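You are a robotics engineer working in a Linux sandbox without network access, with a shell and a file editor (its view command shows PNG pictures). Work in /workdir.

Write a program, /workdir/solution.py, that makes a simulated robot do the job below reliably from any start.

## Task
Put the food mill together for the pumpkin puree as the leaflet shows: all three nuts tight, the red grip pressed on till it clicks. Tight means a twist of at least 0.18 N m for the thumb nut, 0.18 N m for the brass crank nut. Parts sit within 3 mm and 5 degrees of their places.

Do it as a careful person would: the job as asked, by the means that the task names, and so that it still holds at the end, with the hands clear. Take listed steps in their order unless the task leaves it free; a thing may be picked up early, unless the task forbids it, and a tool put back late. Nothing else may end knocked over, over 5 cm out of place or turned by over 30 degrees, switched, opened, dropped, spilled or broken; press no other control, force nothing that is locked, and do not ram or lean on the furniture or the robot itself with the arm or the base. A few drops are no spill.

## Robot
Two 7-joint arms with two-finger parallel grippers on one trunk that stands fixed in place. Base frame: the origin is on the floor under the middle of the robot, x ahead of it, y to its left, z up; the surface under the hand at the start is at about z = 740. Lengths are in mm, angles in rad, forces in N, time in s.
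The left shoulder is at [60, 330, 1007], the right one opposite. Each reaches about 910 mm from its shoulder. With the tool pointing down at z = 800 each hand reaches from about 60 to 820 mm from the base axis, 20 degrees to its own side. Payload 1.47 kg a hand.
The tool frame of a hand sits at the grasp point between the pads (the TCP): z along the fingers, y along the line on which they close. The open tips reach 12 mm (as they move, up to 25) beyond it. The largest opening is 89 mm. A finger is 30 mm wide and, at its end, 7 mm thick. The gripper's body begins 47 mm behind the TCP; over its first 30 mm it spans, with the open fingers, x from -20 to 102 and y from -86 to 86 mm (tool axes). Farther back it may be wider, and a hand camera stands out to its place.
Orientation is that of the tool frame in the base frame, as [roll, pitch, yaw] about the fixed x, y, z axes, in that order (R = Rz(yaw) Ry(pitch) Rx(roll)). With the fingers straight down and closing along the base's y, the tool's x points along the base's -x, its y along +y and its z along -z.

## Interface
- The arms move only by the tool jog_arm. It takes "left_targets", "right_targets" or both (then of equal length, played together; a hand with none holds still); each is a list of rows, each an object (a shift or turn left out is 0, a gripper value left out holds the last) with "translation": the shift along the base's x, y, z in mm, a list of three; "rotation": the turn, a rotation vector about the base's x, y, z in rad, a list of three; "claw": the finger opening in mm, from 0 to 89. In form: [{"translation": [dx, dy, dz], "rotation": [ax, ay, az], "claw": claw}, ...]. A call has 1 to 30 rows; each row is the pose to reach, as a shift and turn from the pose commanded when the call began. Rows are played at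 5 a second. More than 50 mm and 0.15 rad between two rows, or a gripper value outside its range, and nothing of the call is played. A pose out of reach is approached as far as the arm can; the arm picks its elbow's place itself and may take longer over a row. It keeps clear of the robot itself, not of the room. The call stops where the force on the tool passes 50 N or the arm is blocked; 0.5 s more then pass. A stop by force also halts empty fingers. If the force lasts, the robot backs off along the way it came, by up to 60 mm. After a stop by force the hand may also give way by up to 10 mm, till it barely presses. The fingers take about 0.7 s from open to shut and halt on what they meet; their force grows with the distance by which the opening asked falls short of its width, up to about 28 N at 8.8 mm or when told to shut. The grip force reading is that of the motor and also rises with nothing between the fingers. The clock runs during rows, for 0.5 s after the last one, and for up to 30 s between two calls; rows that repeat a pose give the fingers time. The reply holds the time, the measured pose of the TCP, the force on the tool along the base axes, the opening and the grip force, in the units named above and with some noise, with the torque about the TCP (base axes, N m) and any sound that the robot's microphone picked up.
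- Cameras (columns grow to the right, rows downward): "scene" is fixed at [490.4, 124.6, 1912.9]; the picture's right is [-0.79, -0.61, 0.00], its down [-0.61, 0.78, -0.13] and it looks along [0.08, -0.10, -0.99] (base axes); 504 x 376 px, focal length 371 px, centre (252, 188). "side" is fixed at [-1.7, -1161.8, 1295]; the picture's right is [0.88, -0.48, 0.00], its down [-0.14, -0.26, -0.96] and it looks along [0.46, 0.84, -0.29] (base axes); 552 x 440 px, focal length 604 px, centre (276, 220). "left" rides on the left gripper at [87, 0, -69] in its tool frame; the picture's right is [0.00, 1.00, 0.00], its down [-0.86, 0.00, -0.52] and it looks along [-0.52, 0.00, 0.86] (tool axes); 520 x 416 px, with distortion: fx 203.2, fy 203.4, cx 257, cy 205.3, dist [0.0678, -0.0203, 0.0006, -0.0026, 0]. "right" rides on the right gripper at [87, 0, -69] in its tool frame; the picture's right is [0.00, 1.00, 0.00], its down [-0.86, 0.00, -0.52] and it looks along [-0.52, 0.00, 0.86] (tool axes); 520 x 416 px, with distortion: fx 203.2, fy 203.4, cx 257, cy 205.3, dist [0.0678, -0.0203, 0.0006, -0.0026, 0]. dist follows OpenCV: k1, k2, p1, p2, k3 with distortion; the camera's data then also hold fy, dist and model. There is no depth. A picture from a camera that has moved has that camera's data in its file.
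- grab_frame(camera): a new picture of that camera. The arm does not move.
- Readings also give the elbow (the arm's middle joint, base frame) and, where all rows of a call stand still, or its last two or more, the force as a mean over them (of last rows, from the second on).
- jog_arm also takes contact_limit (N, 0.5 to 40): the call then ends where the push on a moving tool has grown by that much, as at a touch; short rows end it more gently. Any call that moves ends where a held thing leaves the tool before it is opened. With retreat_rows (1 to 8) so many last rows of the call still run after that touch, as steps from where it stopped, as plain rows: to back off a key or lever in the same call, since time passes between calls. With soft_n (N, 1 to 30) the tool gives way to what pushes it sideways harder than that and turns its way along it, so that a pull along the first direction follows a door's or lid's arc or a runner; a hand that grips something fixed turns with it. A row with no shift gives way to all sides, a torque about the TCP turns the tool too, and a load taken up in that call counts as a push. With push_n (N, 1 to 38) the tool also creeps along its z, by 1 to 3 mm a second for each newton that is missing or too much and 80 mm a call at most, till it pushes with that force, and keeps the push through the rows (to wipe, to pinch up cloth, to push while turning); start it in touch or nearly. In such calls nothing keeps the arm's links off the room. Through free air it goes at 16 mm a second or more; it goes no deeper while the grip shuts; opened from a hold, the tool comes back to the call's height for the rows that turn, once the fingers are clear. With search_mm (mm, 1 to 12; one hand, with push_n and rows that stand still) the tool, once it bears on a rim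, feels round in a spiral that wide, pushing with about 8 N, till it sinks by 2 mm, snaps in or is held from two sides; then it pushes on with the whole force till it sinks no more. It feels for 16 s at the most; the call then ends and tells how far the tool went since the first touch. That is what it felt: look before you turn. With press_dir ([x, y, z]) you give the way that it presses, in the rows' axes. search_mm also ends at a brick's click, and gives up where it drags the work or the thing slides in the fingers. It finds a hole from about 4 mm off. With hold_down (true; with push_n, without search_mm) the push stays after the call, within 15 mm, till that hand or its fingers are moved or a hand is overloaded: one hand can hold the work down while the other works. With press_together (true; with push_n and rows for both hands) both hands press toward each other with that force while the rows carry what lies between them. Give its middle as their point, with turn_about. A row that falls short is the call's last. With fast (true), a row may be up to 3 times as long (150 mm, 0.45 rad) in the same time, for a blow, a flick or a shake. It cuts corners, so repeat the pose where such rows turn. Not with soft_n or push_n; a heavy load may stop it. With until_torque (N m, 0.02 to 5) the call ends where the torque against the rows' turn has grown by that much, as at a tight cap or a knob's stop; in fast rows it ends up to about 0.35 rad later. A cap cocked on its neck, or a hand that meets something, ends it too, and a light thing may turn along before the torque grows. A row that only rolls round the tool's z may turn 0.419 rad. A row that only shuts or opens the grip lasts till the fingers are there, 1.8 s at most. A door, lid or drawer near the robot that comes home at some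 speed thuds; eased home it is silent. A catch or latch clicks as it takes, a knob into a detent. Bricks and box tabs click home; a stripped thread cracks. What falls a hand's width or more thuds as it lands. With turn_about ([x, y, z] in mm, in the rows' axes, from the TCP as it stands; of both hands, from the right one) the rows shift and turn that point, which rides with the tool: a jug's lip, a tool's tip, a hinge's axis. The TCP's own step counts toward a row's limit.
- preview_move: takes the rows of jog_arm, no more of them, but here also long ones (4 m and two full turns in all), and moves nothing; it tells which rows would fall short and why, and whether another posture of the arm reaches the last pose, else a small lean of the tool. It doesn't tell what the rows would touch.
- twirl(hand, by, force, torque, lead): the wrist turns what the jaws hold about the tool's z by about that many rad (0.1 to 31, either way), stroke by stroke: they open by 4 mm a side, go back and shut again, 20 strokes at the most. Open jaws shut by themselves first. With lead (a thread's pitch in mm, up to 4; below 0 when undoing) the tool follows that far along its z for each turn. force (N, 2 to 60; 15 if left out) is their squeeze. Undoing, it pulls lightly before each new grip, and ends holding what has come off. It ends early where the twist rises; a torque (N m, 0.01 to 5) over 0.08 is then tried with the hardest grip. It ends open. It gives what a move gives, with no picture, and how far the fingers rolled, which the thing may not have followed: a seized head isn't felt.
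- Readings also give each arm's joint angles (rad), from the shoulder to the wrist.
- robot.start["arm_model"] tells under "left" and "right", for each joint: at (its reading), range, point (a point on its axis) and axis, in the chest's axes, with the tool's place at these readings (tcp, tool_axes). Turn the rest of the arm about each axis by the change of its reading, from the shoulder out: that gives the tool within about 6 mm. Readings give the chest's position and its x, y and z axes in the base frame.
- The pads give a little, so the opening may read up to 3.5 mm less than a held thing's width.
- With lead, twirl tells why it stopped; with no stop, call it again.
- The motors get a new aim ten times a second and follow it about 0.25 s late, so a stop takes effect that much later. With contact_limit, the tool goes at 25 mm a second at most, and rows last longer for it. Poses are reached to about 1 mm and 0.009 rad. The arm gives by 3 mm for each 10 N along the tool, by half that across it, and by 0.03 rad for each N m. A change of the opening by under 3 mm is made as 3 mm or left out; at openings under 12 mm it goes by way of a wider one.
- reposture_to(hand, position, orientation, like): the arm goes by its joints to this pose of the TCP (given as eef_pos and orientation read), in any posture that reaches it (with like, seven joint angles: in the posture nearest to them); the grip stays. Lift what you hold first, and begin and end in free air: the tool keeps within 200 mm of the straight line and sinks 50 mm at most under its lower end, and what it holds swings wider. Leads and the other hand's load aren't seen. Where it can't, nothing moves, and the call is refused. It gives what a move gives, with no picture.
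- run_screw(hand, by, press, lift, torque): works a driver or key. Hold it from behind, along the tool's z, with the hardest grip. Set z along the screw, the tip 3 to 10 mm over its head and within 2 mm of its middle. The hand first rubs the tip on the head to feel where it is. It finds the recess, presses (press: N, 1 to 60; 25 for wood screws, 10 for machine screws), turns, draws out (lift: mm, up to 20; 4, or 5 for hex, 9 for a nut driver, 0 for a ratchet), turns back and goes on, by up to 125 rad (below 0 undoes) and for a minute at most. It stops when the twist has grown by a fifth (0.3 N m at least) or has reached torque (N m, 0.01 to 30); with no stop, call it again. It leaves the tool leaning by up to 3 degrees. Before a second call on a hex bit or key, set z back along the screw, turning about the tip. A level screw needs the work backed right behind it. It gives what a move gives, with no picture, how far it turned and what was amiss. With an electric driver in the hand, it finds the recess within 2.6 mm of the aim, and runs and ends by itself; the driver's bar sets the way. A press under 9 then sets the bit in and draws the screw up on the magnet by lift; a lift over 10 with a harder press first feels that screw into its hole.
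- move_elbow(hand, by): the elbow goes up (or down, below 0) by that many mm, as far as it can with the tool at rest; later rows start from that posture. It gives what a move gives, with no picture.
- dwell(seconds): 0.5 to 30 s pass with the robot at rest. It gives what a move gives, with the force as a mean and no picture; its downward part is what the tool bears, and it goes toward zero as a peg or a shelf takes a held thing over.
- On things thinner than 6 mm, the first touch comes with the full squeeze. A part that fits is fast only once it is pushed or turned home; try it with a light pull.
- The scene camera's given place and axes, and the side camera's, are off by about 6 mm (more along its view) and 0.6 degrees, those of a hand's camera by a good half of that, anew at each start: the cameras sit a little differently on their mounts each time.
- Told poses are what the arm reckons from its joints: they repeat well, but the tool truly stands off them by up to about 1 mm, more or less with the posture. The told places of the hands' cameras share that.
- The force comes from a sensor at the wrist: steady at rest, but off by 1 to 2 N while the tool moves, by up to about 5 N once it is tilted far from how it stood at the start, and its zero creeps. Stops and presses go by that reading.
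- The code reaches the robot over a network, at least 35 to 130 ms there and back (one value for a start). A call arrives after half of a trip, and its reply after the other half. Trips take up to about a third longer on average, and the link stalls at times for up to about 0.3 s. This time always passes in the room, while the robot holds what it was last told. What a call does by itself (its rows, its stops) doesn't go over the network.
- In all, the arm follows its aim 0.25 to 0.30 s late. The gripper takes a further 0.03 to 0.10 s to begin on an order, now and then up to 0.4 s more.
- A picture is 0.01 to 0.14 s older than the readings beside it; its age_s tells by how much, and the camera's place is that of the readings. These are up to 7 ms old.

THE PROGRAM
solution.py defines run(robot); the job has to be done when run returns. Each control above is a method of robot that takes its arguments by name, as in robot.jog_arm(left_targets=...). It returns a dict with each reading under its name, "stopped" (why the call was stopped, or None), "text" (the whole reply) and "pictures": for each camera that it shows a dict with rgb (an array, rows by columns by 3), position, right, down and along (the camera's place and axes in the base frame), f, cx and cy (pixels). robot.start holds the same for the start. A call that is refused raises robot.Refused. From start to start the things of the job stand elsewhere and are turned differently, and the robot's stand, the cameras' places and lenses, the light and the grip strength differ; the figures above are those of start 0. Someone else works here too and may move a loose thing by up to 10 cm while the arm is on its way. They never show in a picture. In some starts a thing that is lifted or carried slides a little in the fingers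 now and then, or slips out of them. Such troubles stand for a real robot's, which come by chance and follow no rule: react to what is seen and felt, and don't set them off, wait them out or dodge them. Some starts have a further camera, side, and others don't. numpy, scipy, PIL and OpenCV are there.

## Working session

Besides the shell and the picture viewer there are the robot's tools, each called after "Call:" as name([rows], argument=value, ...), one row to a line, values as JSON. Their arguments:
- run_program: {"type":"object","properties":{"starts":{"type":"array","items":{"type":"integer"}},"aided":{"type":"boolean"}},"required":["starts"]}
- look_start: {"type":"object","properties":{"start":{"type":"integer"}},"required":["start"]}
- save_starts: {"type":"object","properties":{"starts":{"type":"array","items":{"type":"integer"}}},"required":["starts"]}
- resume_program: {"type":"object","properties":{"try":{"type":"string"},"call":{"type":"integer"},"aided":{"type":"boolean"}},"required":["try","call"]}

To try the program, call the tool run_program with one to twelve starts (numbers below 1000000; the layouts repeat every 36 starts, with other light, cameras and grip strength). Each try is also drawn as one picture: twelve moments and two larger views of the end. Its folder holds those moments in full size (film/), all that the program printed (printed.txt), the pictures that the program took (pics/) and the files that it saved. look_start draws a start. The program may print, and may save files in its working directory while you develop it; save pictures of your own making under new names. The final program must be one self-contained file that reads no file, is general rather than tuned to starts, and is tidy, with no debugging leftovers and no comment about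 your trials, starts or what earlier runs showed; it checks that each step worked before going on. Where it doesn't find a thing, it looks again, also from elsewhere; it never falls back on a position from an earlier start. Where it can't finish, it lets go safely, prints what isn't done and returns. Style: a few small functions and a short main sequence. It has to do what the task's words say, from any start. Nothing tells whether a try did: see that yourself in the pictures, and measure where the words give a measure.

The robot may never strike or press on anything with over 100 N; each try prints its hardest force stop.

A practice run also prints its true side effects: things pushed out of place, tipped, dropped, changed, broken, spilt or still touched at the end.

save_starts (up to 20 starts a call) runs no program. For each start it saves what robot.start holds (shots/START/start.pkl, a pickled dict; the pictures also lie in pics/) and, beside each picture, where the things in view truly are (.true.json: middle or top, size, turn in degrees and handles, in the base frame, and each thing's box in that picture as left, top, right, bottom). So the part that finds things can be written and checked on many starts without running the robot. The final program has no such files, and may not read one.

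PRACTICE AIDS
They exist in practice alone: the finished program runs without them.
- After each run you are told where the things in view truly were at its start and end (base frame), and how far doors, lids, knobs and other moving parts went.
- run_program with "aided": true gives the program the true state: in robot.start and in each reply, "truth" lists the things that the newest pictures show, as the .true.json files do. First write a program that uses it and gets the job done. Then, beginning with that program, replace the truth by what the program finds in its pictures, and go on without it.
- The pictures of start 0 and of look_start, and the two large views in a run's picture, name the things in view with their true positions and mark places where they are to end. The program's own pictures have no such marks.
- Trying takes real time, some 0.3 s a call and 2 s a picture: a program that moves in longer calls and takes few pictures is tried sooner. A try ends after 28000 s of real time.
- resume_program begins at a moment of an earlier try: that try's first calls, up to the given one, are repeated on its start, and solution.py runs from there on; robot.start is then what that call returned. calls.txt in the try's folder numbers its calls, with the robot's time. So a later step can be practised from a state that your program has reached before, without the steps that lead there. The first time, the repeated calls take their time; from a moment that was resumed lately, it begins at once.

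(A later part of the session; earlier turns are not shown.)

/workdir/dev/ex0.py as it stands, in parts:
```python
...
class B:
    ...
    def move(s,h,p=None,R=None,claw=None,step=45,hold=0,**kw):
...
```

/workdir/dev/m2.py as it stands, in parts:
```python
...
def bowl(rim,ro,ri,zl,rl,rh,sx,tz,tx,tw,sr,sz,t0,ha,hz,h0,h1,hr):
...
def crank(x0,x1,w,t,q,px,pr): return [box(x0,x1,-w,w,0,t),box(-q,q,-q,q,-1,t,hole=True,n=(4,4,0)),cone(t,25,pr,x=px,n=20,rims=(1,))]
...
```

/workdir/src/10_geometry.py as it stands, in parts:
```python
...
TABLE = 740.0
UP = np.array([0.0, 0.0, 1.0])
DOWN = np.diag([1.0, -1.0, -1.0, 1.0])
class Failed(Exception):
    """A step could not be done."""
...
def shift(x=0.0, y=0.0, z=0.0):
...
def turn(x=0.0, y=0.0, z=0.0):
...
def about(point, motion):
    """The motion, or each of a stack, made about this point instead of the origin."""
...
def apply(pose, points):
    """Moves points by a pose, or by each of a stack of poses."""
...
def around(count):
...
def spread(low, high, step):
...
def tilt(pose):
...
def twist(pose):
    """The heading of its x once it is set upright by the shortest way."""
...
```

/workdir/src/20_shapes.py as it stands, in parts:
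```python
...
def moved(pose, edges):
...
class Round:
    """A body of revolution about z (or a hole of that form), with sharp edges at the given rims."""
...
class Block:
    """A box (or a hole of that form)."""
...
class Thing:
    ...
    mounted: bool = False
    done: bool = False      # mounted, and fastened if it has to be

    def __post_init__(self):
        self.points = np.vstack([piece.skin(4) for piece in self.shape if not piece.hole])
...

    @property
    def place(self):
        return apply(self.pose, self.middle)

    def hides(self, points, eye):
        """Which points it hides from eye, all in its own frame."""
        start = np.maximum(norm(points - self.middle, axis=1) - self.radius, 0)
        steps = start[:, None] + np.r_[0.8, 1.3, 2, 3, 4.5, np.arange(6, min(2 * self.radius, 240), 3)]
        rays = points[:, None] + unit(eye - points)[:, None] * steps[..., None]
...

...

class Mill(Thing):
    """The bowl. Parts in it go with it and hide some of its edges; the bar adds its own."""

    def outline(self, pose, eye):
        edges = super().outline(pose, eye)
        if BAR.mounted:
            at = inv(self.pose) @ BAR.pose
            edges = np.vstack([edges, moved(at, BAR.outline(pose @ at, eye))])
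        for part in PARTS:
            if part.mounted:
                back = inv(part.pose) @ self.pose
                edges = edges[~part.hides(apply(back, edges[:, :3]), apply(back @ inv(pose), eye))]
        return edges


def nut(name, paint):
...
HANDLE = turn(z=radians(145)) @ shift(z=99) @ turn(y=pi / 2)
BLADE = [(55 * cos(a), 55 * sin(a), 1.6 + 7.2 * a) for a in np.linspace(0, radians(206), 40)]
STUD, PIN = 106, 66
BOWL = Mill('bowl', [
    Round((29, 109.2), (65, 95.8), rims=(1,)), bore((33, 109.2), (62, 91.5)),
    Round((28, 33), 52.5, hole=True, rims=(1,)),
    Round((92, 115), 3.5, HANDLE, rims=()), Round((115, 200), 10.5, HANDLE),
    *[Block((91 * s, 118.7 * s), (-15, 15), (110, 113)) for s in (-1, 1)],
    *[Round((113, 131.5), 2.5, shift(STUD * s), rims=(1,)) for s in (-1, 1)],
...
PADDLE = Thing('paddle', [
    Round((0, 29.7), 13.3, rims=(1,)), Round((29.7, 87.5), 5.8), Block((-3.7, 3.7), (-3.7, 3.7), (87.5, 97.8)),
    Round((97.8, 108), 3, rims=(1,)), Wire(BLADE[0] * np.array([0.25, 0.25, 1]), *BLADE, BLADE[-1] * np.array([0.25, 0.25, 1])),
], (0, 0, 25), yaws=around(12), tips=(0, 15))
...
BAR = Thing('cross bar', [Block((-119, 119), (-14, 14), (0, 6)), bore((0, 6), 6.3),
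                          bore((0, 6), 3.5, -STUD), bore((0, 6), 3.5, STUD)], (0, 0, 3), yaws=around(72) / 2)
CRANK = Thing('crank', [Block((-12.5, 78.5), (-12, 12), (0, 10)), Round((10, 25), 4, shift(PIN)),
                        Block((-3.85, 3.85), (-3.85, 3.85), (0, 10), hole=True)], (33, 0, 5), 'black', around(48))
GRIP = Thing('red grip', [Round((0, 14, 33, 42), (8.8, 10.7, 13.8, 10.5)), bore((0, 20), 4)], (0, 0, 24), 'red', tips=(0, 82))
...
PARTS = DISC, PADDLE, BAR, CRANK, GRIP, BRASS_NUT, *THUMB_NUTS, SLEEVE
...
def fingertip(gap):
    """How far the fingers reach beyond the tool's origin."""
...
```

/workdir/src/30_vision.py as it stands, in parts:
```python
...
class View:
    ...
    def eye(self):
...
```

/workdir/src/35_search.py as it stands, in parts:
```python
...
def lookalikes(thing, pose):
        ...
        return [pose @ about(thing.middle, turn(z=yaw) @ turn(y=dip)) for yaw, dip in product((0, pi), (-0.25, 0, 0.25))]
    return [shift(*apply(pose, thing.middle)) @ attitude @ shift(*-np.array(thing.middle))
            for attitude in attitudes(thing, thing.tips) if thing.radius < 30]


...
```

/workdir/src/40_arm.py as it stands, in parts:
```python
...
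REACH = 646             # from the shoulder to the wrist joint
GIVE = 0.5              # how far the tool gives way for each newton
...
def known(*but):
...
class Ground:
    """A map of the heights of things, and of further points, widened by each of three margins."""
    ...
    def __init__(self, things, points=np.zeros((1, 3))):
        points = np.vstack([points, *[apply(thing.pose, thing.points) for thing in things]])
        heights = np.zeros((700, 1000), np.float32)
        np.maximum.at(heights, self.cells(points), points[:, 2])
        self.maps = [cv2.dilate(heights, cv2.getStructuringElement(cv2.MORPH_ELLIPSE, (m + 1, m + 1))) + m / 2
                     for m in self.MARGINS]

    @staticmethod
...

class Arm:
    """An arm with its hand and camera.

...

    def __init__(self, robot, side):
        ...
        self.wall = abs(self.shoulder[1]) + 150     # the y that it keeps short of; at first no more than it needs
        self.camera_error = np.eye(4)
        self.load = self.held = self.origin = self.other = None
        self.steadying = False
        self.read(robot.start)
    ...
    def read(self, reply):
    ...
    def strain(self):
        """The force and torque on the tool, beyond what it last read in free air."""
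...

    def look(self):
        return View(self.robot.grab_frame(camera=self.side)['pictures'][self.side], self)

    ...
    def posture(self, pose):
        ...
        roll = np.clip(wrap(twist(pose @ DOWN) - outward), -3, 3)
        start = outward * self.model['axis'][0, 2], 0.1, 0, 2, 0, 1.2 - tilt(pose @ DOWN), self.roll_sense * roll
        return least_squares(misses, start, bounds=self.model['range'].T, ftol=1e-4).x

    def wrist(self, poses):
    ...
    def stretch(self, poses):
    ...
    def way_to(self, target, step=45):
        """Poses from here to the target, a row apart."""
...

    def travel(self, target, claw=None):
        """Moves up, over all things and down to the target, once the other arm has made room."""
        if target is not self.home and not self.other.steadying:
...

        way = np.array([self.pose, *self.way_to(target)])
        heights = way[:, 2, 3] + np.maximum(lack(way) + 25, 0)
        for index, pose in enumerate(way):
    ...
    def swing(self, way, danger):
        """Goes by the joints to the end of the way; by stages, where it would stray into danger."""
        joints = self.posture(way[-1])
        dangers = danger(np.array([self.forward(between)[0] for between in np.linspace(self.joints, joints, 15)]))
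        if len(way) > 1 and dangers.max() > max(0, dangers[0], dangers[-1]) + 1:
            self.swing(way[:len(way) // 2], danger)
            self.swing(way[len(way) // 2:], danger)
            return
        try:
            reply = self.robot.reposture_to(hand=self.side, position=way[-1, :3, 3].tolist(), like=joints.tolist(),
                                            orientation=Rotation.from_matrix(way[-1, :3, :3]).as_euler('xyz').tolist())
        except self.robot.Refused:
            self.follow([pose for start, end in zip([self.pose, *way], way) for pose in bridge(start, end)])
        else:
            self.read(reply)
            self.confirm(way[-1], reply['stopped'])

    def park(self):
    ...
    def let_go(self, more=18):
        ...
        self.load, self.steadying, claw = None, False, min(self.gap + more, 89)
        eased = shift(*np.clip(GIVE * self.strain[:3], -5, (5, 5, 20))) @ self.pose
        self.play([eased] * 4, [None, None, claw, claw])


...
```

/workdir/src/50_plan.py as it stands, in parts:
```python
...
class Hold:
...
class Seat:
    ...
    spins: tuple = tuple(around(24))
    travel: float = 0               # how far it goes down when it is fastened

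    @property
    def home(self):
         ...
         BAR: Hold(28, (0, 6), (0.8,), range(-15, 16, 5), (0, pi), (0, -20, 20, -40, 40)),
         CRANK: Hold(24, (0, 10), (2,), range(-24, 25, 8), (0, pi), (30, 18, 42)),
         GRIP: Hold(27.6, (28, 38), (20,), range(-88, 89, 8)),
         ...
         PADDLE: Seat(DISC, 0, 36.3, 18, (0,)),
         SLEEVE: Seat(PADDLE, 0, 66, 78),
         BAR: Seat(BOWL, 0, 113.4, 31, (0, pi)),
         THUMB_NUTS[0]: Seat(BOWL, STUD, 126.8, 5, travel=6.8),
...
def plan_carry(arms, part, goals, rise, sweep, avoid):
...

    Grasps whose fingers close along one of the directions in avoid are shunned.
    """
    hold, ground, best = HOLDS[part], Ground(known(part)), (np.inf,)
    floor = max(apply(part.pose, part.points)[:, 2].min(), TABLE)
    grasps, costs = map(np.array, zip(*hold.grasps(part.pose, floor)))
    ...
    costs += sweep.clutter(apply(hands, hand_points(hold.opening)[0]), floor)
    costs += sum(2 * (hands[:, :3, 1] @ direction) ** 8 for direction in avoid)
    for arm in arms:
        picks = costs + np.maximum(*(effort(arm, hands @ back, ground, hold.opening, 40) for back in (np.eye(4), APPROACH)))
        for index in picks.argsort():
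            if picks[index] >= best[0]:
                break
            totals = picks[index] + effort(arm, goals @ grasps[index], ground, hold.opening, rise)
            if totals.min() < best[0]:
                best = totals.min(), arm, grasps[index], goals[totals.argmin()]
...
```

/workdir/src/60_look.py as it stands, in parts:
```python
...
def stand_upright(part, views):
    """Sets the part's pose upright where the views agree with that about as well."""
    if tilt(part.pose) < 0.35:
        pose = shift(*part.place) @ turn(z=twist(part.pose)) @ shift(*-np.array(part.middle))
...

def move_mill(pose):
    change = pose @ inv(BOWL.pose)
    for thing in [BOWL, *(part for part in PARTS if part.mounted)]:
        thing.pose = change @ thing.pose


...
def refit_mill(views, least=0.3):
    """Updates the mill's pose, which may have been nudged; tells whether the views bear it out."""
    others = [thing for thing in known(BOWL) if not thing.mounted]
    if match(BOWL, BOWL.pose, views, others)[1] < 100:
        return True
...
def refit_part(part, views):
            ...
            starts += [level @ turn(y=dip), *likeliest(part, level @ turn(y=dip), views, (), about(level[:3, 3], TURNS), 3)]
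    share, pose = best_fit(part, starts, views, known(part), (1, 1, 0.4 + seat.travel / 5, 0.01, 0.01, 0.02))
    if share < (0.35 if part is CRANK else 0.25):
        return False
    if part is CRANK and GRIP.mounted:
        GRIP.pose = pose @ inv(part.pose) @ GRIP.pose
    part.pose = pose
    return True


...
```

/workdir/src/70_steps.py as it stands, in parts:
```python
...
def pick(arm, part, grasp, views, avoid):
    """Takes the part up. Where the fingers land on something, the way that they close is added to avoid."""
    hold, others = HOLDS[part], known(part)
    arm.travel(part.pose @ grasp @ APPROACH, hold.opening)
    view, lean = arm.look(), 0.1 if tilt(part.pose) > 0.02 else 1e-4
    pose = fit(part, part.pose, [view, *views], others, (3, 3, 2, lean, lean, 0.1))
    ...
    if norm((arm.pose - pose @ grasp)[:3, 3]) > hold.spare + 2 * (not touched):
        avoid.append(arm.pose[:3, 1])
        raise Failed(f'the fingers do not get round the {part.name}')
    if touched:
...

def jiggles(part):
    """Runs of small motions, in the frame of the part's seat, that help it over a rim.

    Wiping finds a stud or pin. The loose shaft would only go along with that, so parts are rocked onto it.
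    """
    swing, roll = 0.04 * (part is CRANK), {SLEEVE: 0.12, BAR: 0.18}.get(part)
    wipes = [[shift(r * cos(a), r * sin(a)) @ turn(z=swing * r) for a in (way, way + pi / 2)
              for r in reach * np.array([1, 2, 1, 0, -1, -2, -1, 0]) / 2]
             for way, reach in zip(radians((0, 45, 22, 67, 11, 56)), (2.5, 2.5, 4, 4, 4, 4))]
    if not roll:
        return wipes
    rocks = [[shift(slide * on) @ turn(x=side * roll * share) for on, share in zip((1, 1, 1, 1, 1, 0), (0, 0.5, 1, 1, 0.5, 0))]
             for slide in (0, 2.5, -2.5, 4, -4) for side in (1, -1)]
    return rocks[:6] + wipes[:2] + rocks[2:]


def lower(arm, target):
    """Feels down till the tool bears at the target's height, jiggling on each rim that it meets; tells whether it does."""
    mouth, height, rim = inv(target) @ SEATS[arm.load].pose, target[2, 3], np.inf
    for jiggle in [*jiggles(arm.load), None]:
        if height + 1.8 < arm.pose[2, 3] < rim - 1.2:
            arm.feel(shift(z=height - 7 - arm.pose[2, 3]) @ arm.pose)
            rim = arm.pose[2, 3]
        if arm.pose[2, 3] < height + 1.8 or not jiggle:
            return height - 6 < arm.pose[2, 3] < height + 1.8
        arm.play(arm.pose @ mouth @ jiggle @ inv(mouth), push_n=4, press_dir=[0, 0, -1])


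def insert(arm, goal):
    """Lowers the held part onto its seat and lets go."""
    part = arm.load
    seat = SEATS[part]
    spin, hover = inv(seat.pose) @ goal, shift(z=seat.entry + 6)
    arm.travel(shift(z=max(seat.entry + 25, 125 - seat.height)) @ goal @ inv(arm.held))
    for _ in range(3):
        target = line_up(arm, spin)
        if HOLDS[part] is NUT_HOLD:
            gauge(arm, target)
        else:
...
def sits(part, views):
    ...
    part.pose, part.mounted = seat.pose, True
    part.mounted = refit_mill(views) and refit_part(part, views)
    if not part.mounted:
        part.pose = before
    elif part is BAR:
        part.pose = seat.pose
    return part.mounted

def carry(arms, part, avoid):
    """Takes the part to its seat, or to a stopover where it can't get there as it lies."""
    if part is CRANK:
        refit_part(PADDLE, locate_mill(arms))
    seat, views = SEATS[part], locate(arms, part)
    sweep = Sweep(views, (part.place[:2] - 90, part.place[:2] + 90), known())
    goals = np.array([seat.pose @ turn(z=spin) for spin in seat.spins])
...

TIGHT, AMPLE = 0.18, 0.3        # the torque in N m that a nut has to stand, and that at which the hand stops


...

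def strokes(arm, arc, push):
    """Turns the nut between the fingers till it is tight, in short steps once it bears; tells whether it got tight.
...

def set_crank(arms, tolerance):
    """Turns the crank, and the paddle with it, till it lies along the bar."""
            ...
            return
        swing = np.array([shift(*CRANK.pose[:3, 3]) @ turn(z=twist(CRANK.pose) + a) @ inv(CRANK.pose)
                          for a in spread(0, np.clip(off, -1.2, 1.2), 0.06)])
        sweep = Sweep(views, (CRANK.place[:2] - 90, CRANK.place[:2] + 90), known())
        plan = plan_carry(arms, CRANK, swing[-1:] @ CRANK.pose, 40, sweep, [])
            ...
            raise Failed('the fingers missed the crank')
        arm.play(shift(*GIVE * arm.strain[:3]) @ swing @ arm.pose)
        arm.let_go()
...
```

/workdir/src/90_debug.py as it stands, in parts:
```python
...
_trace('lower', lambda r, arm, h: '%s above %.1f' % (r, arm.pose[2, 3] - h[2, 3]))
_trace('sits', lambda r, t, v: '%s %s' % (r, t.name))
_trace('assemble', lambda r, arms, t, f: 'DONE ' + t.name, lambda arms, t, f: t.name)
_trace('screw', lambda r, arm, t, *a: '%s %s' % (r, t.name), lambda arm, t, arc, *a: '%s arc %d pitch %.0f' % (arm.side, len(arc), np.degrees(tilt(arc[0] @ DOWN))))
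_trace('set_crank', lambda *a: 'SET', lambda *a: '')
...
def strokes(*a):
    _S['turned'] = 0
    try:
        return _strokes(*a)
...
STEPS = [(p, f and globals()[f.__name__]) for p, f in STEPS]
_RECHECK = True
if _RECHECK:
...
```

```bash
cd /workdir; ls; ls runs 2>/dev/null | tail; cat dev/tq.sh dev/ev.sh dev/seg.sh dev/lg.sh
```

```text
__pycache__
build.sh
dev
pics
runs
shots
solution.py
src
src_old1
src_old2
src_old3
src_old4
start0
v
022_start38
023_start38
024_start37
024_start40
024_start43
024_start45
024_start46
024_start52
024_start63
024_start70
#!/bin/bash
grep -E 'TQ|> screw|FAILED in screw' /workdir/runs/$1_start$2/log.txt | sed -E 's/ +/ /g; s/ t[0-9]+ w[0-9]+//; s/ gap / g/; s/ bowl .*paddle/ p/; s/ TQ//; s/ tq//; s/ nut / n/; s/ crank / c/; s/ z / z/' | awk -v b=${3:-0} '/screw/{printf "\n%s\n",$0; next} {printf "%s %s %s %s %s %s %s%s %s|",$2,$3,$4,$5,$6,"",$7,$8,$9}'; echo
#!/bin/bash
# ev.sh RUN START from to : events only
W=${W:-150} X="refit_mill|load match|TQ|> pick|= insert|> locate|FAILED in carry${X:+|$X}" /workdir/dev/seg.sh $1 $2 $3 $4 | grep -E '^ *[0-9]+ (=|>|FAILED|REF)'
#!/bin/bash
# seg.sh RUN START from to : log without looks, repostures and tracebacks
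/workdir/dev/lg.sh $1 $2 $3 $4 | grep -E '^ *[0-9]+ t' | grep -v -E "look| rep |${X:-zzzz}" | sed -E 's/ Ey [-0-9.]+//; s/, / /g; s/\["stopped in row [0-9]+ \([a-z]+ hand\): //; s/ t[0-9]+ / /; s/refit_//'
#!/bin/bash
# lg.sh RUN START from to : compact log
awk -v a=${3:-0} -v b=${4:-99999} '($1+0>=a && $1+0<=b) || $1 !~ /^[0-9]+$/' /workdir/runs/$1_start$2/log.txt | sed -E "s/ T \[[^]]*\]//; s/ q \[[^]]*\]//; s/ +/ /g; s/\[ /[/g; s/ \]/]/g; s/the force on the tool changed by as much as was asked.*/TOUCH/; s/'contact_limit'/cl/; s/ w[0-9]+ / /" | cut -c1-${W:-200}
```

```bash
cd /workdir; cp -r src src_old5; python3 - <<'EOF'
import re
def sub(path, old, new):
    s = open(path).read()
    assert s.count(old) == 1, (path, old, s.count(old))
    open(path, 'w').write(s.replace(old, new))

# 3: carriers
sub('src/20_shapes.py', '''class Mill(Thing):
    """The bowl. Parts in it go with it and hide some of its edges; the bar adds its own."""

    def outline(self, pose, eye):
        edges = super().outline(pose, eye)
        if BAR.mounted:
            at = inv(self.pose) @ BAR.pose
            edges = np.vstack([edges, moved(at, BAR.outline(pose @ at, eye))])
        for part in PARTS:
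            if part.mounted:
                back = inv(part.pose) @ self.pose
                edges = edges[~part.hides(apply(back, edges[:, :3]), apply(back @ inv(pose), eye))]
        return edges
''', '''class Carrier(Thing):
    """The bowl or the crank. Its riders hide some of its edges; the bar and the grip add their own."""

    @property
    def riders(self):
        return [part for part in (PARTS if self is BOWL else [GRIP]) if part.mounted]

    def outline(self, pose, eye):
        edges, fixed = super().outline(pose, eye), BAR if self is BOWL else GRIP
        if fixed.mounted:
            at = inv(self.pose) @ fixed.pose
            edges = np.vstack([edges, moved(at, fixed.outline(pose @ at, eye))])
        for part in self.riders:
            back = inv(part.pose) @ self.pose
            edges = edges[~part.hides(apply(back, edges[:, :3]), apply(back @ inv(pose), eye))]
        return edges
''')
sub('src/20_shapes.py', "BOWL = Mill('bowl', [", "BOWL = Carrier('bowl', [")
sub('src/20_shapes.py', '''CRANK = Thing('crank', [Block((-12.5, 78.5), (-12, 12), (0, 10)), Round((10, 25), 4, shift(PIN)),
                        Block(''', '''CRANK = Carrier('crank', [Block((-12.5, 78.5), (-12, 12), (0, 10)), Round((10, 25), 4, shift(PIN)),
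                          Block(''')
sub('src/20_shapes.py', '''    done: bool = False      # mounted, and fastened if it has to be
''', '''    done: bool = False      # mounted, and fastened if it has to be
    riders = ()             # the mounted parts that move with it
''')
sub('src/20_shapes.py', "BLADE = [(55 * cos(a), 55 * sin(a), 1.6 + 7.2 * a) for a in np.linspace(0, radians(206), 40)]\nSTUD, PIN = 106, 66\n",
    "STUD, PIN, CLIMB = 106, 66, 7.2\nBLADE = [(55 * cos(a), 55 * sin(a), 1.6 + CLIMB * a) for a in np.linspace(0, radians(206), 40)]\n")
sub('src/60_look.py', '''def move_mill(pose):
    change = pose @ inv(BOWL.pose)
    for thing in [BOWL, *(part for part in PARTS if part.mounted)]:
        thing.pose = change @ thing.pose
''', '''def move(thing, pose):
    """Gives the thing a new pose, and takes its riders along."""
    change = pose @ inv(thing.pose)
    for member in thing, *thing.riders:
        member.pose = change @ member.pose
''')
s = open('src/60_look.py').read().replace('move_mill(pose)', 'move(BOWL, pose)'); open('src/60_look.py', 'w').write(s)
sub('src/60_look.py', "    others = [thing for thing in known(BOWL) if not thing.mounted]\n", "    others = known(BOWL, *BOWL.riders)\n")
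sub('src/60_look.py', '''    share, pose = best_fit(part, starts, views, known(part), (1, 1, 0.4 + seat.travel / 5, 0.01, 0.01, 0.02))
    if share < (0.35 if part is CRANK else 0.25):
        return False
    if part is CRANK and GRIP.mounted:
        GRIP.pose = pose @ inv(part.pose) @ GRIP.pose
    part.pose = pose
    return True
''', '''    share, pose = best_fit(part, starts, views, known(part, *part.riders), (1, 1, 0.4 + seat.travel / 5, 0.01, 0.01, 0.02))
    if share < (0.35 if part is CRANK else 0.25):
        return False
    move(part, pose)
    return True
''')
sub('src/70_steps.py', '''    part.mounted = refit_mill(views) and refit_part(part, views)
    if not part.mounted:
        part.pose = before
    elif part is BAR:
        part.pose = seat.pose
''', '''    part.mounted = refit_mill(views) and (part is not GRIP or refit_part(CRANK, views)) and refit_part(part, views)
    if not part.mounted:
        part.pose = before
    elif part in (BAR, GRIP):
        part.pose = seat.pose
''')
sub('src/70_steps.py', '''    if part is CRANK:
        refit_part(PADDLE, locate_mill(arms))
    seat, views = SEATS[part], locate(arms, part)
''', '''    seat = SEATS[part]
    if part in (CRANK, GRIP):
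        refit_part(seat.host, locate_mill(arms))
    views = locate(arms, part)
''')

# 4: swing / posture
sub('src/40_arm.py', '''        start = outward * self.model['axis'][0, 2], 0.1, 0, 2, 0, 1.2 - tilt(pose @ DOWN), self.roll_sense * roll
        return least_squares(misses, start, bounds=self.model['range'].T, ftol=1e-4).x
''', '''        usual = outward * self.model['axis'][0, 2], 0.1, 0, 2, 0, 1.2 - tilt(pose @ DOWN), self.roll_sense * roll
        low, high = self.model['range'].T
        return min((least_squares(misses, np.clip(start, low, high), bounds=(low, high), ftol=1e-4)
                    for start in (usual, [*self.joints[:6], usual[6]])), key=lambda result: result.cost).x
''')
sub('src/40_arm.py', '''        """Goes by the joints to the end of the way; by stages, where it would stray into danger."""''',
 '''        """Goes by the joints to the end of the way; by stages, or else by rows, where it would stray into danger."""''')
sub('src/40_arm.py', '''        if len(way) > 1 and dangers.max() > max(0, dangers[0], dangers[-1]) + 1:
            self.swing(way[:len(way) // 2], danger)
            self.swing(way[len(way) // 2:], danger)
            return
        try:
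            reply = self.robot.reposture_to(hand=self.side, position=way[-1, :3, 3].tolist(), like=joints.tolist(),
                                            orientation=Rotation.from_matrix(way[-1, :3, :3]).as_euler('xyz').tolist())
        except self.robot.Refused:
            self.follow([pose for start, end in zip([self.pose, *way], way) for pose in bridge(start, end)])
        else:
            self.read(reply)
            self.confirm(way[-1], reply['stopped'])
''', '''        strays = dangers.max() > max(0, dangers[0], dangers[-1]) + 1
        if strays and len(way) > 1:
            self.swing(way[:len(way) // 2], danger)
            self.swing(way[len(way) // 2:], danger)
        elif strays or not self.reposture(way[-1], joints):
            self.follow([pose for start, end in zip([self.pose, *way], way) for pose in bridge(start, end)])

    def reposture(self, target, joints):
        """Goes by the joints to the target; tells whether the robot agreed to that."""
        try:
            reply = self.robot.reposture_to(hand=self.side, position=target[:3, 3].tolist(), like=joints.tolist(),
                                            orientation=Rotation.from_matrix(target[:3, :3]).as_euler('xyz').tolist())
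        except self.robot.Refused:
            return False
        self.read(reply)
        self.confirm(target, reply['stopped'])
        return True
''')

# 5: paddle lookalikes
sub('src/35_search.py', '''    return [shift(*apply(pose, thing.middle)) @ attitude''', '''    if thing is PADDLE:
        return [pose @ shift(z=CLIMB * yaw) @ turn(z=yaw) for yaw in radians((-60, -40, -20, 20, 40, 60))]
    return [shift(*apply(pose, thing.middle)) @ attitude''')

# 6: lower
s = open('src/70_steps.py').read()
a, b = s.index('def jiggles(part):'), s.index('def insert(arm, goal):')
s = s[:a] + '''def jiggles(part):
    """Spots in the frame of the part's seat, each with small motions that help it over a rim from there.

    Wiping finds a stud or pin. The loose shaft would only go along with that, so parts are rocked onto it.
    """
    swing, roll = 0.04 * (part is CRANK), SEATS[part].rock
    wipes = [(shift(y=y), [shift(r * cos(a), r * sin(a)) @ turn(z=swing * r) for a in (way, way + pi / 2)
                           for r in reach * np.array([1, 2, 1, 0, -1, -2, -1, 0]) / 2])
             for y, way, reach in zip((0, 1.6, -1.6, 0, 3.2, -3.2), radians((0, 0, 0, 45, 0, 0)), (2.5, 2.5, 2.5, 4, 4, 4))]
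    rocks = [(shift(x, -1.2 * side), [*(turn(x=side * roll * share) for share in (0, 0.5, 1, 1, 0.5)), shift(-x, 1.2 * side)])
             for x in (0, 2, -2, 3.5, -3.5) for side in (1, -1)]
    return rocks[:6] + wipes[:2] + rocks[6:] if roll else wipes


def pass_rim(arm, target):
    """Sets the held part anew on the rim that it bears on and jiggles it, spot by spot; tells whether it sank."""
    mouth, rim = inv(target) @ SEATS[arm.load].pose, arm.pose[2, 3]
    for spot, jiggle in jiggles(arm.load):
        start = shift(z=rim - target[2, 3]) @ target @ mouth @ spot @ inv(mouth)
        arm.play(shift(*arm.yielded + 2 * UP) @ np.array([arm.pose, *arm.way_to(start)]))
        arm.feel(shift(z=-5) @ start)
        if arm.pose[2, 3] > rim - 1.2:
            arm.play(arm.pose @ mouth @ jiggle @ inv(mouth), push_n=4, press_dir=[0, 0, -1])
        if arm.pose[2, 3] < rim - 1.2:
            return True
    return False


def lower(arm, target):
    """Feels down, past the rims that it meets, till the tool bears at the target's height; tells whether it does."""
    while arm.pose[2, 3] > target[2, 3] + 1.8:
        arm.feel(shift(*(arm.pose[:3, 3] + arm.yielded - target[:3, 3])[:2], -7) @ target)
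        if arm.pose[2, 3] > target[2, 3] + 1.8 and not pass_rim(arm, target):
            return False
    return arm.pose[2, 3] > target[2, 3] - 6


''' + s[b:]
open('src/70_steps.py', 'w').write(s)
sub('src/40_arm.py', '''    def look(self):
''', '''    @property
    def yielded(self):
        """How far the tool has given way to that force."""
        return np.clip(GIVE * self.strain[:3], -5, (5, 5, 20))

    def look(self):
''')
sub('src/40_arm.py', '''        eased = shift(*np.clip(GIVE * self.strain[:3], -5, (5, 5, 20))) @ self.pose
        self.play([eased] * 4, [None, None, claw, claw])
''', '''        self.play([shift(*self.yielded) @ self.pose] * 4, [None, None, claw, claw])
''')
sub('src/70_steps.py', "arm.play(shift(*GIVE * arm.strain[:3]) @ swing @ arm.pose)", "arm.play(shift(*arm.yielded) @ swing @ arm.pose)")
sub('src/50_plan.py', '''    travel: float = 0               # how far it goes down when it is fastened
''', '''    travel: float = 0               # how far it goes down when it is fastened
    rock: float = 0                 # how far it has to be rocked to pass the shoulder of the shaft
''')
sub('src/50_plan.py', "Seat(PADDLE, 0, 66, 78),", "Seat(PADDLE, 0, 66, 78, rock=0.12),")
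sub('src/50_plan.py', "Seat(BOWL, 0, 113.4, 31, (0, pi)),", "Seat(BOWL, 0, 113.4, 31, (0, pi), rock=0.18),")
sub('src/50_plan.py', '''            totals = picks[index] + effort(arm, goals @ grasps[index], ground, hold.opening, rise)
''', '''            ends = goals @ grasps[index]
            totals = (picks[index] + effort(arm, ends, ground, hold.opening, rise)
                      + 0.02 * np.maximum(arm.stretch(ends) + 200 * SEATS[part].rock - REACH, 0))
''')

# 7: avoid
sub('src/50_plan.py', "    Grasps whose fingers close along one of the directions in avoid are shunned.\n", "    Grasps with a fingertip near one of the places in avoid are shunned.\n")
sub('src/50_plan.py', "    costs += sum(2 * (hands[:, :3, 1] @ direction) ** 8 for direction in avoid)\n",
    "    costs += sum(2 * np.exp(-(norm(apply(hands, hold.tips) - place, axis=2).min(1) / 10) ** 2) for place in avoid)\n")
sub('src/50_plan.py', '''    @property
    def spare(self):
''', '''    @property
    def tips(self):
        """Where the open fingers end, in the tool's frame."""
        return [(0, side * self.opening / 2, fingertip(self.opening)) for side in (-1, 1)]

    @property
    def spare(self):
''')
sub('src/50_plan.py', "(0, pi), (30, 18, 42)),", "(0, pi), (30, 18, 42, 6)),")
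sub('src/70_steps.py', "Where the fingers land on something, the way that they close is added to avoid.", "Where the fingers land on something, that place is added to avoid and they open less from then on.")
sub('src/70_steps.py', "    arm.travel(part.pose @ grasp @ APPROACH, hold.opening)\n", "    arm.travel(part.pose @ grasp @ APPROACH, hold.opening - 8 * bool(avoid))\n")
sub('src/70_steps.py', "        avoid.append(arm.pose[:3, 1])\n", "        avoid.append(apply(pose @ grasp, hold.tips[0]))\n")

# 1, 2: strokes
s = open('src/70_steps.py').read()
a, b = s.index('def strokes(arm, arc, push):'), s.index('def set_crank(arms, tolerance):')
s = s[:a] + '''def strokes(arm, arc, push, turned, most):
    """Turns the nut between the fingers on till it is tight, or has turned the most; tells whether it got tight.

    While the nut runs free the hand gives way sideways, lest it drag the mill. The steps get short toward the end.
    """
    stride, last = 3 if tilt(arc[0] @ DOWN) < 0.01 else 1, len(arc) - 1
    at, peak = len(arc) // 2, 0
    while turned < most and peak < AMPLE:
        back, before = shift(*(pivot(arm.pose) - pivot(arc[0]))[:2]) @ arc, arm.wrench
        arm.follow([*back[at:0:-stride], back[0]])
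        drift, at = (before - arm.wrench) / at, 0       # the sensor's zero moves along the arc
        if not arm.shut_on(NUT_HOLD.width):
            raise Failed('the nut is not between the fingers')
        while at < last and turned < most and peak < AMPLE:
            free, high = peak < BEARING, pivot(arm.pose)[2] > pivot(arc[0])[2] - 2.5
            count = min(6 if free and turned < 35 else 3, last - at)
            eased = pivot(arm.pose) + arm.yielded * (free, free, 1) - GIVE * push * high * UP
            step = shift(*eased - pivot(arc[0])) @ arc[at:at + count + 1]
            if arm.play([*step[:-1:stride], step[-1]]):
                raise Failed('the hand was stopped while it turned a nut')
            at, turned, arm.rest = at + count, turned + count * NOTCH, arm.rest + count * drift
            peak = max(peak, arm.strain[5] + np.cross(arm.pose[:3, 3] - pivot(arm.pose), arm.strain[:3])[2] / 1000)
            most = most if peak < BEARING else min(most, turned + 3.5)
        arm.let_go(12)
    return peak >= TIGHT


def screw(arm, nut, arc, push, turned=0, most=55):
    """Brings the fingers round the nut and turns it along the arc; tells whether it is down and tight."""
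    middle = len(arc) // 2
    arm.travel(shift(z=35) @ arc[middle], NUT_HOLD.opening)
    inspect(arm, nut)
    arc = shift(*(nut.pose[:3, 3] - pivot(arc[0]))[:2]) @ arc
    if arm.feel(arc[middle]):
        raise Failed(f'the fingers do not get round the {nut.name}')
    tight = strokes(arm, arc, push, turned, most)
    arm.rise(35)
    arm.follow(arm.way_to(shift(z=35) @ arc[middle]))
    inspect(arm, nut)
    return tight and nut.pose[2, 3] < SEATS[nut].pose[2, 3] - 2


def fasten_bar(arms, nut):
    """Tightens a thumb nut with the arm that has more room round it."""
    ground = Ground(known(nut))
    (worth, arc), arm = max(((turning_arc(arm, nut, ground), arm) for arm in arms), key=lambda plan: plan[0][0])
    if not worth:
        raise Failed(f'no hand can turn the {nut.name}')
    if not screw(arm, nut, arc, 3):
        raise Failed(f'the {nut.name} did not get tight')


def swung(angles):
    """The motions that swing the crank round the shaft by these angles."""
    return about(CRANK.pose[:3, 3], np.array([turn(z=angle) for angle in angles]))


def fasten_crank(arms, nut):
    """Tightens the brass nut while the other hand holds the crank by its pin.

    The nut drags the shaft to one end of its play in the crank; a swing to and fro centres it before it is clamped.
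    """
    set_crank(arms, 0.15)
    plan = plan_steadying(arms)
    if not plan:
        raise Failed('no hand can hold the crank')
    helper, grasp, arc = plan
    helper.travel(CRANK.pose @ grasp @ APPROACH, 30)
    inspect(helper, CRANK)
    if helper.feel(CRANK.pose @ grasp) or not helper.shut_on(PIN_HOLD.width):
        raise Failed('the fingers missed the crank')
    helper.steadying = True
    screw(helper.other, nut, arc, 14, most=31)
    pin = apply(CRANK.pose, (PIN, 0, 0))
    helper.play([shift(*place - pin) @ helper.pose for place in apply(swung((0.07, 0.14, 0.14, 0.07, 0)), [pin])[:, 0]])
    if not screw(helper.other, nut, arc, 14, turned=31):
        raise Failed(f'the {nut.name} did not get tight')
    helper.other.park()
    helper.let_go()
    helper.follow(helper.way_to(helper.pose @ APPROACH, 15))


''' + s[b:]
open('src/70_steps.py', 'w').write(s)
sub('src/70_steps.py', "TIGHT, AMPLE = 0.18, 0.3        # the torque in N m that a nut has to stand, and that at which the hand stops\n",
    "BEARING, TIGHT, AMPLE = 0.09, 0.18, 0.3     # N m: a nut has come to bear, is tight, and is turned no further\n")
sub('src/70_steps.py', '''        swing = np.array([shift(*CRANK.pose[:3, 3]) @ turn(z=twist(CRANK.pose) + a) @ inv(CRANK.pose)
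                          for a in spread(0, np.clip(off, -1.2, 1.2), 0.06)])
''', '''        level = shift(*CRANK.pose[:3, 3]) @ turn(z=twist(CRANK.pose)) @ inv(CRANK.pose)
        swing = swung(spread(0, np.clip(off, -1.2, 1.2), 0.06)) @ level
''')
sub('src/90_debug.py', "_RECHECK = True", "_RECHECK = False")
sub('src/90_debug.py', "    _S['turned'] = 0\n", "    _S['turned'] = a[3]\n")
sub('src/90_debug.py', "_trace('screw', lambda r, arm, t, *a: '%s %s' % (r, t.name), lambda arm, t, arc, *a:", "_trace('screw', lambda r, arm, t, *a, **k: '%s %s' % (r, t.name), lambda arm, t, arc, *a, **k:")
sub('src/90_debug.py', "_trace('sits',", "_trace('pass_rim', lambda r, arm, h: '%s above %.1f' % (r, arm.pose[2, 3] - h[2, 3]), lambda arm, h: 'above %.1f' % (arm.pose[2, 3] - h[2, 3]))\n_trace('sits',")
EOF
./build.sh; cat dev/ins.py
```

```text
1798 solution.py
import sys,re,glob
for d in sorted(sum([glob.glob('/workdir/runs/%s_start*'%r) for r in sys.argv[1:]],[])):
    try: L=open(d+'/log.txt').read().split('\n')
    except: continue
    part='?'; out=[]; seq=[]
    for l in L:
        m=re.search(r'> assemble (.*)',l)
        if m: part=m.group(1)
        if '> insert' in l: seq=[]
        m=re.search(r'\. [lr] \d+ (\{.*?\})? ?\[ *([-\d.]+) +([-\d.]+) +([-\d.]+) *\]',l)
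        if m:
            k=m.group(1) or ''
            if 'push_n' in k: seq.append(('w',float(m.group(4))))
            elif 'contact' in k and 'stopped' in l: seq.append(('t',float(m.group(4))))
            last=float(m.group(4))
        m=re.search(r'= lower (\w+) above ([-\d.]+)',l)
        if m:
            base=last-float(m.group(2))
            if any(k=='w' for k,z in seq) or m.group(1)=='False':
                out.append('%s:%s%s'%(part[:7],' '.join('%s%.0f'%(k,z-base) for k,z in seq),'' if m.group(1)=='True' else ' FAIL'))
            seq=[]
    print(d.split('/')[-1],' | '.join(out))
```

```bash
cd /workdir; python3 - <<'EOF'
def sub(path, old, new):
    s = open(path).read()
    assert s.count(old) == 1, (path, old, s.count(old))
    open(path, 'w').write(s.replace(old, new))
sub('src/40_arm.py', '''        points = np.vstack([points, *[apply(thing.pose, thing.points) for thing in things]])
        heights = np.zeros((700, 1000), np.float32)
        np.maximum.at(heights, self.cells(points), points[:, 2])
        self.maps = [cv2.dilate(heights, cv2.getStructuringElement(cv2.MORPH_ELLIPSE, (m + 1, m + 1))) + m / 2
                     for m in self.MARGINS]
''', '''        self.maps = self.highest(np.vstack([points, *[apply(thing.pose, thing.points) for thing in things]]))

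    def highest(self, points):
        heights = np.zeros((700, 1000), np.float32)
        np.maximum.at(heights, self.cells(points), points[:, 2])
        return [cv2.dilate(heights, cv2.getStructuringElement(cv2.MORPH_ELLIPSE, (m + 1, m + 1))) + m / 2
                for m in self.MARGINS]
''')
sub('src/40_arm.py', '''class Arm:
''', '''class Undercut(Ground):
    """Such a map in which there is room under the flare and the handle of the bowl."""

    def __init__(self, things):
        super().__init__(things)
        points = [apply(thing.pose, thing.points) * (1, 1, -(thing is BOWL or thing.mounted)) for thing in things]
        self.roofs = [2000 - depths for depths in self.highest(np.vstack(points) + 2000 * UP)]

    def overlaps(self, points):
        cells, z = self.cells(points), points[..., 2]
        return [((heights[cells] - z) * (z > roofs[cells])).max(-1) for heights, roofs in zip(self.maps, self.roofs)]

    def overhangs(self, points):
        roofs = self.roofs[1][self.cells(points)]
        return ((points[:, 2] < roofs) & (roofs < TABLE + 200)).any()


class Arm:
''')
sub('src/40_arm.py', '''    def travel(self, target, claw=None):
''', '''    def back_out(self, body):
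        """Takes points that ride with the tool out from under the bowl, by the shortest free and level way."""
        ground = Undercut(known(self.load))
        if not ground.overhangs(apply(self.pose, body)):
            return
        for reach, way in product(range(10, 100, 10), around(16)):
            moves = np.array([shift(r * cos(way), r * sin(way)) for r in range(10, reach + 1, 10)])
            poses = shift(z=5) @ moves @ self.pose
            if not (ground.overhangs(apply(poses[-1], body)) or ground.overlaps(apply(poses, body))[0].max() > 0
                    or self.stretch(poses[-1]) > REACH):
                self.origin = moves[-1] @ self.origin
                return self.follow(poses)

    def travel(self, target, claw=None):
''')
sub('src/40_arm.py', '''        way = np.array([self.pose, *self.way_to(target)])
''', '''        if self.pose[2, 3] < TABLE + 110:
            self.back_out(body)
        way = np.array([self.pose, *self.way_to(target)])
''')
sub('src/40_arm.py', '''        self.camera_error = np.eye(4)
        self.load = self.held = self.origin = self.other = None
''', '''        self.camera_error = self.held = self.origin = np.eye(4)
        self.load = self.other = None
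''')
sub('src/50_plan.py', "    hold, ground, best = HOLDS[part], Ground(known(part)), (np.inf,)\n", "    hold, ground, undercut, best = HOLDS[part], Ground(known(part)), Undercut(known(part)), (np.inf,)\n")
sub('src/50_plan.py', "        picks = costs + np.maximum(*(effort(arm, hands @ back, ground, hold.opening, 40) for back in (np.eye(4), APPROACH)))\n",
"""        picks = costs + np.maximum(effort(arm, hands, undercut, hold.opening, 40),
                                   effort(arm, hands @ APPROACH, ground, hold.opening, 40))
""")
sub('src/60_look.py', "    if tilt(part.pose) < 0.35:", "    if tilt(part.pose) < 0.55:")
EOF
./build.sh; cat dev/lib.py dev/p3.py dev/p1.py; dev/ev.sh 024 46 0 9999 | tail -22
```

```text
1833 solution.py
import sys,glob,pickle,time,types
sys.path.insert(0,'/workdir/dev')
exec(''.join(open(f).read() for f in sorted(glob.glob('/workdir/src/[1-8]*.py'))))
np.set_printoptions(precision=2,suppress=True,linewidth=200)
from truth import things
def fake(): return types.SimpleNamespace(camera_error=np.eye(4),gap=89,pose=None)
class FA:
    def __init__(s): s.camera_error=np.eye(4); s.gap=89
def load(f,gap=None):
    S=pickle.load(open(f,'rb')); A={'left':FA(),'right':FA()}; V={}
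    for k,p in S.items():
        if p['cam'] not in A: continue
        a=A[p['cam']]; a.pose=shift(*p['pose'][0]); a.pose[:3,:3]=p['pose'][1]; a.gap=p.get('gap',(gap or {}).get(k,89))
        V[k]=View(p,a)
    return V,A
def overlay(v,items,size=None,out=400,others=(),full=False):
    us=[v.project(apply(M,shown_edges(t,M,v,[o for o in others if o is not t])[:,:3])) for t,M in items]; u=np.vstack(us)
    im=v.lens['rgb'][...,::-1].copy()
    if full:
        s=full; A=np.array([[s,0,(s-1)/2],[0,s,(s-1)/2]],float); sz=(int(520*s),int(416*s))
        im[(v.clear==0)&(cv2.dilate(v.clear,np.ones((3,3)))>0)]=(255,0,0)
    else:
        c=v.project(apply(items[0][1],items[0][0].middle)); size=size or (np.abs(u-c).max()*2+16 if len(u) else 60); s=out/size; sz=(out,out)
        A=np.array([[s,0,out/2-c[0]*s],[0,s,out/2-c[1]*s]])
    im=cv2.warpAffine(im,A,sz,flags=cv2.INTER_CUBIC)
    for q in u*s+A[:,2]: cv2.circle(im,tuple(np.round(q*8).astype(int)),6 if full else 9,(0,255,0),-1,cv2.LINE_AA,3)
    return im
def sheet(ims,cols,name='a'):
    ims=list(ims)+[ims[0]*0]*(-len(ims)%cols)
    cv2.imwrite(f'/workdir/v/{name}.png',np.vstack([np.hstack(ims[i:i+cols]) for i in range(0,len(ims),cols)]))
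def true_bowl(s):
    t=[t for t in things(s) if t['name']=='food mill bowl'][0]
    return shift(*t['centre'][:2],740)@turn(z=radians(t['yaw']))@shift(25.5,-11)
def show(M): return '%s rv%s'%(M[:3,3],np.degrees(rotation_vector(M)))
def views_of(run,s,ns=None):
    """views from a run's views.pkl: dict n -> View (with .rec)"""
    f=open(f'/workdir/runs/{run}_start{s}/views.pkl','rb'); V={}; A={'left':FA(),'right':FA()}
    while True:
        try: r=pickle.load(f)
        except EOFError: break
        if ns is not None and r['n'] not in ns: continue
        p=dict(r['picture']); p['rgb']=cv2.imdecode(p['rgb'],1); a=FA(); a.pose=r['pose']; a.gap=r['gap']; a.camera_error=r['error']
        v=View(p,a); v.rec=r; V[r['n']]=v
    return V
def restore(v):
    for t,p,m in zip(THINGS,v.rec['poses'],v.rec['mounted']): t.pose,t.mounted=p,m
exec(open('/workdir/dev/lib.py').read())
def mkarms(s,wall=None):
    st=pickle.load(open(f'/workdir/shots/{s%36}/start.pkl','rb')); rb=types.SimpleNamespace(start=st)
    arms=Arm(rb,'left'),Arm(rb,'right'); arms[0].other,arms[1].other=arms[1],arms[0]
    for a in arms: a.wall=wall or 600
    return arms
if __name__=='__main__':
    V=views_of('024',40,[434,436,439]); restore(V[439]); arms=mkarms(40,596)
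    part=CRANK; views=[V[434],V[436]]
    sweep=Sweep(views,(part.place[:2]-90,part.place[:2]+90),known())
    hold=HOLDS[part]; ground=Ground(known(part)); floor=max(apply(part.pose,part.points)[:,2].min(),TABLE)
    G,C=map(np.array,zip(*hold.grasps(part.pose,floor))); H=part.pose@G; goal=SEATS[part].pose
    cl=sweep.clutter(apply(H,hand_points(hold.opening)[0]),floor); a=arms[0]
    e1=effort(a,H,ground,hold.opening,40); e2=effort(a,H@APPROACH,ground,hold.opening,40); e3=effort(a,goal@G,ground,hold.opening,46)
    for i in range(len(G)): print(G[i][:3,3].round(0),'%.2f cl %.2f e %.2f %.2f %.2f'%(C[i],cl[i],e1[i],e2[i],e3[i]), np.degrees(twist(G[i]@DOWN)).round())
exec(open('/workdir/dev/lib.py').read())
exec(open('/workdir/dev/t6.py').read().split("def prep")[0].split('\n',1)[1])
class R: pass
class NoSweep:
    def clutter(s,p,f): return np.zeros(len(p))
def setup(s,rng):
    r=R(); r.start=pickle.load(open(f'/workdir/shots/{s}/start.pkl','rb')); arms=[Arm(r,'left'),Arm(r,'right')]
    arms[0].other,arms[1].other=arms[::-1]
    T=things(s); BOWL.pose=true_bowl(s); used=[]
    for a in arms: a.wall=BOWL.pose[1,3]+600
    for t in PARTS:
        x=[x for x in T if x['name']==NM[t.name] and x not in used][0]; used.append(x)
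        A=turn(z=radians(x['yaw'])) if x['tilt']<3 else turn(z=rng.uniform(0,7))@turn(y=radians(x['tilt']))@turn(z=rng.uniform(0,7))
        M=shift(*x['centre'])@A@shift(*-np.array(CEN.get(t.name,(0,0,7.5))))
        t.pose=shift(z=max(0,740-apply(M,t.points)[:,2].min()))@M
    y0=BOWL.pose[1,3]+25; LEAFLETS[0].pose=shift(BOWL.pose[0,3]+160 if s!=35 else 775,y0); LEAFLETS[1].pose=shift(BOWL.pose[0,3]+168 if s!=35 else 783,y0-625)
    return arms
def desc(c,part):
    if len(c)<2: return 'NONE'
    q,arm,g,goal=c
    return '%s%.1f(%d>%d)'%(arm.side[0].upper(),q,np.degrees(tilt(part.pose@g@DOWN)),np.degrees(tilt(goal@g@DOWN)))
if __name__=='__main__':
  for s in map(int,sys.argv[1:]):
    arms=setup(s,np.random.default_rng(s)); t0=time.time(); o=[]
    for t in (DISC,PADDLE,SLEEVE,BAR,*THUMB_NUTS,CRANK,BRASS_NUT,GRIP):
        se=SEATS[t]; goals=np.array([se.pose@turn(z=a) for a in se.spins]); d=t.name.split()[-1][:3]+' '
        for k in range(3):
            c=plan_carry(arms,t,goals,se.entry+25,NoSweep(),[]); d+=desc(c,t)
            if c[0]<3.5: break
            for tip in (0,t.tips[-1]):
                G=stopovers(t,tip,NoSweep()); c=plan_carry(arms,t,G,40,NoSweep(),[]) if len(G) and (tip or t is not GRIP) else (np.inf,)
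                if c[0]<4: break
            d+='/via%d '%tip+desc(c,t)+' '
            if len(c)<2: d+='!!!!!'; break
            t.pose=c[3]
        t.pose=se.pose
        if 'nut' in t.name:
            w,arc,a=max(((*turning_arc(a,t,Ground(known(t))),a) for a in arms),key=lambda x:x[0]); d+=' arc%s%d/%d'%(a.side[0],len(arc),np.degrees(tilt(arc[0]@DOWN))+.5)
            t.pose=se.home
        if t is BRASS_NUT:
            p=plan_steadying(arms); d+=' hold %s lean%d az%d arc%d/%d'%(p[0].side[0],np.degrees(tilt(CRANK.pose@p[1]@DOWN))+.5,np.degrees(heading((CRANK.pose@p[1])[:3,2])),len(p[2]),np.degrees(tilt(p[2][0]@DOWN))+.5) if p else ' NOHOLD'
        o.append(d)
    print(s,' | '.join(o),'%.0fs'%(time.time()-t0),flush=True)
 139 = plan_carry 1.70 right lean 40>40 yaw 40>15 goal [665.9 -166.9 866.8]
 144 FAILED in pick the fingers missed the first thumb nut
 157 = find 0.64 first thumb nut [602. -118.3 754.2] y-7.7 t27.2 ERR [-2. 0.7 7.2] (y120 t0)
 157 = stand_upright first thumb nut [602. -118.3 754.2] y-7.7 t27.2 ERR [-2. 0.7 7.2] (y120 t0)
 157 = plan_carry none
 161 = plan_carry none
 161 = plan_carry none
 174 = find 0.70 first thumb nut [603.9 -118.5 753.7] y1.6 t20.5 ERR [-0.1 0.5 6.7] (y120 t0)
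 174 = stand_upright first thumb nut [603.9 -118.5 753.7] y1.6 t20.5 ERR [-0.1 0.5 6.7] (y120 t0)
 174 = plan_carry none
 178 = plan_carry none
 178 = plan_carry none
 191 = find 0.74 first thumb nut [604.1 -118.2 752.3] y5.2 t20.6 ERR [0.1 0.8 5.3] (y120 t0)
 191 = stand_upright first thumb nut [604.1 -118.2 752.3] y5.2 t20.6 ERR [0.1 0.8 5.3] (y120 t0)
 191 = plan_carry none
 195 = plan_carry none
 195 = plan_carry none
 208 = find 0.74 first thumb nut [604.4 -116.1 746.2] y1.0 t20.2 ERR [0.4 2.9 -0.8] (y120 t0)
 208 = stand_upright first thumb nut [604.4 -116.1 746.2] y1.0 t20.2 ERR [0.4 2.9 -0.8] (y120 t0)
 208 = plan_carry none
 212 = plan_carry none
 212 = plan_carry none
```

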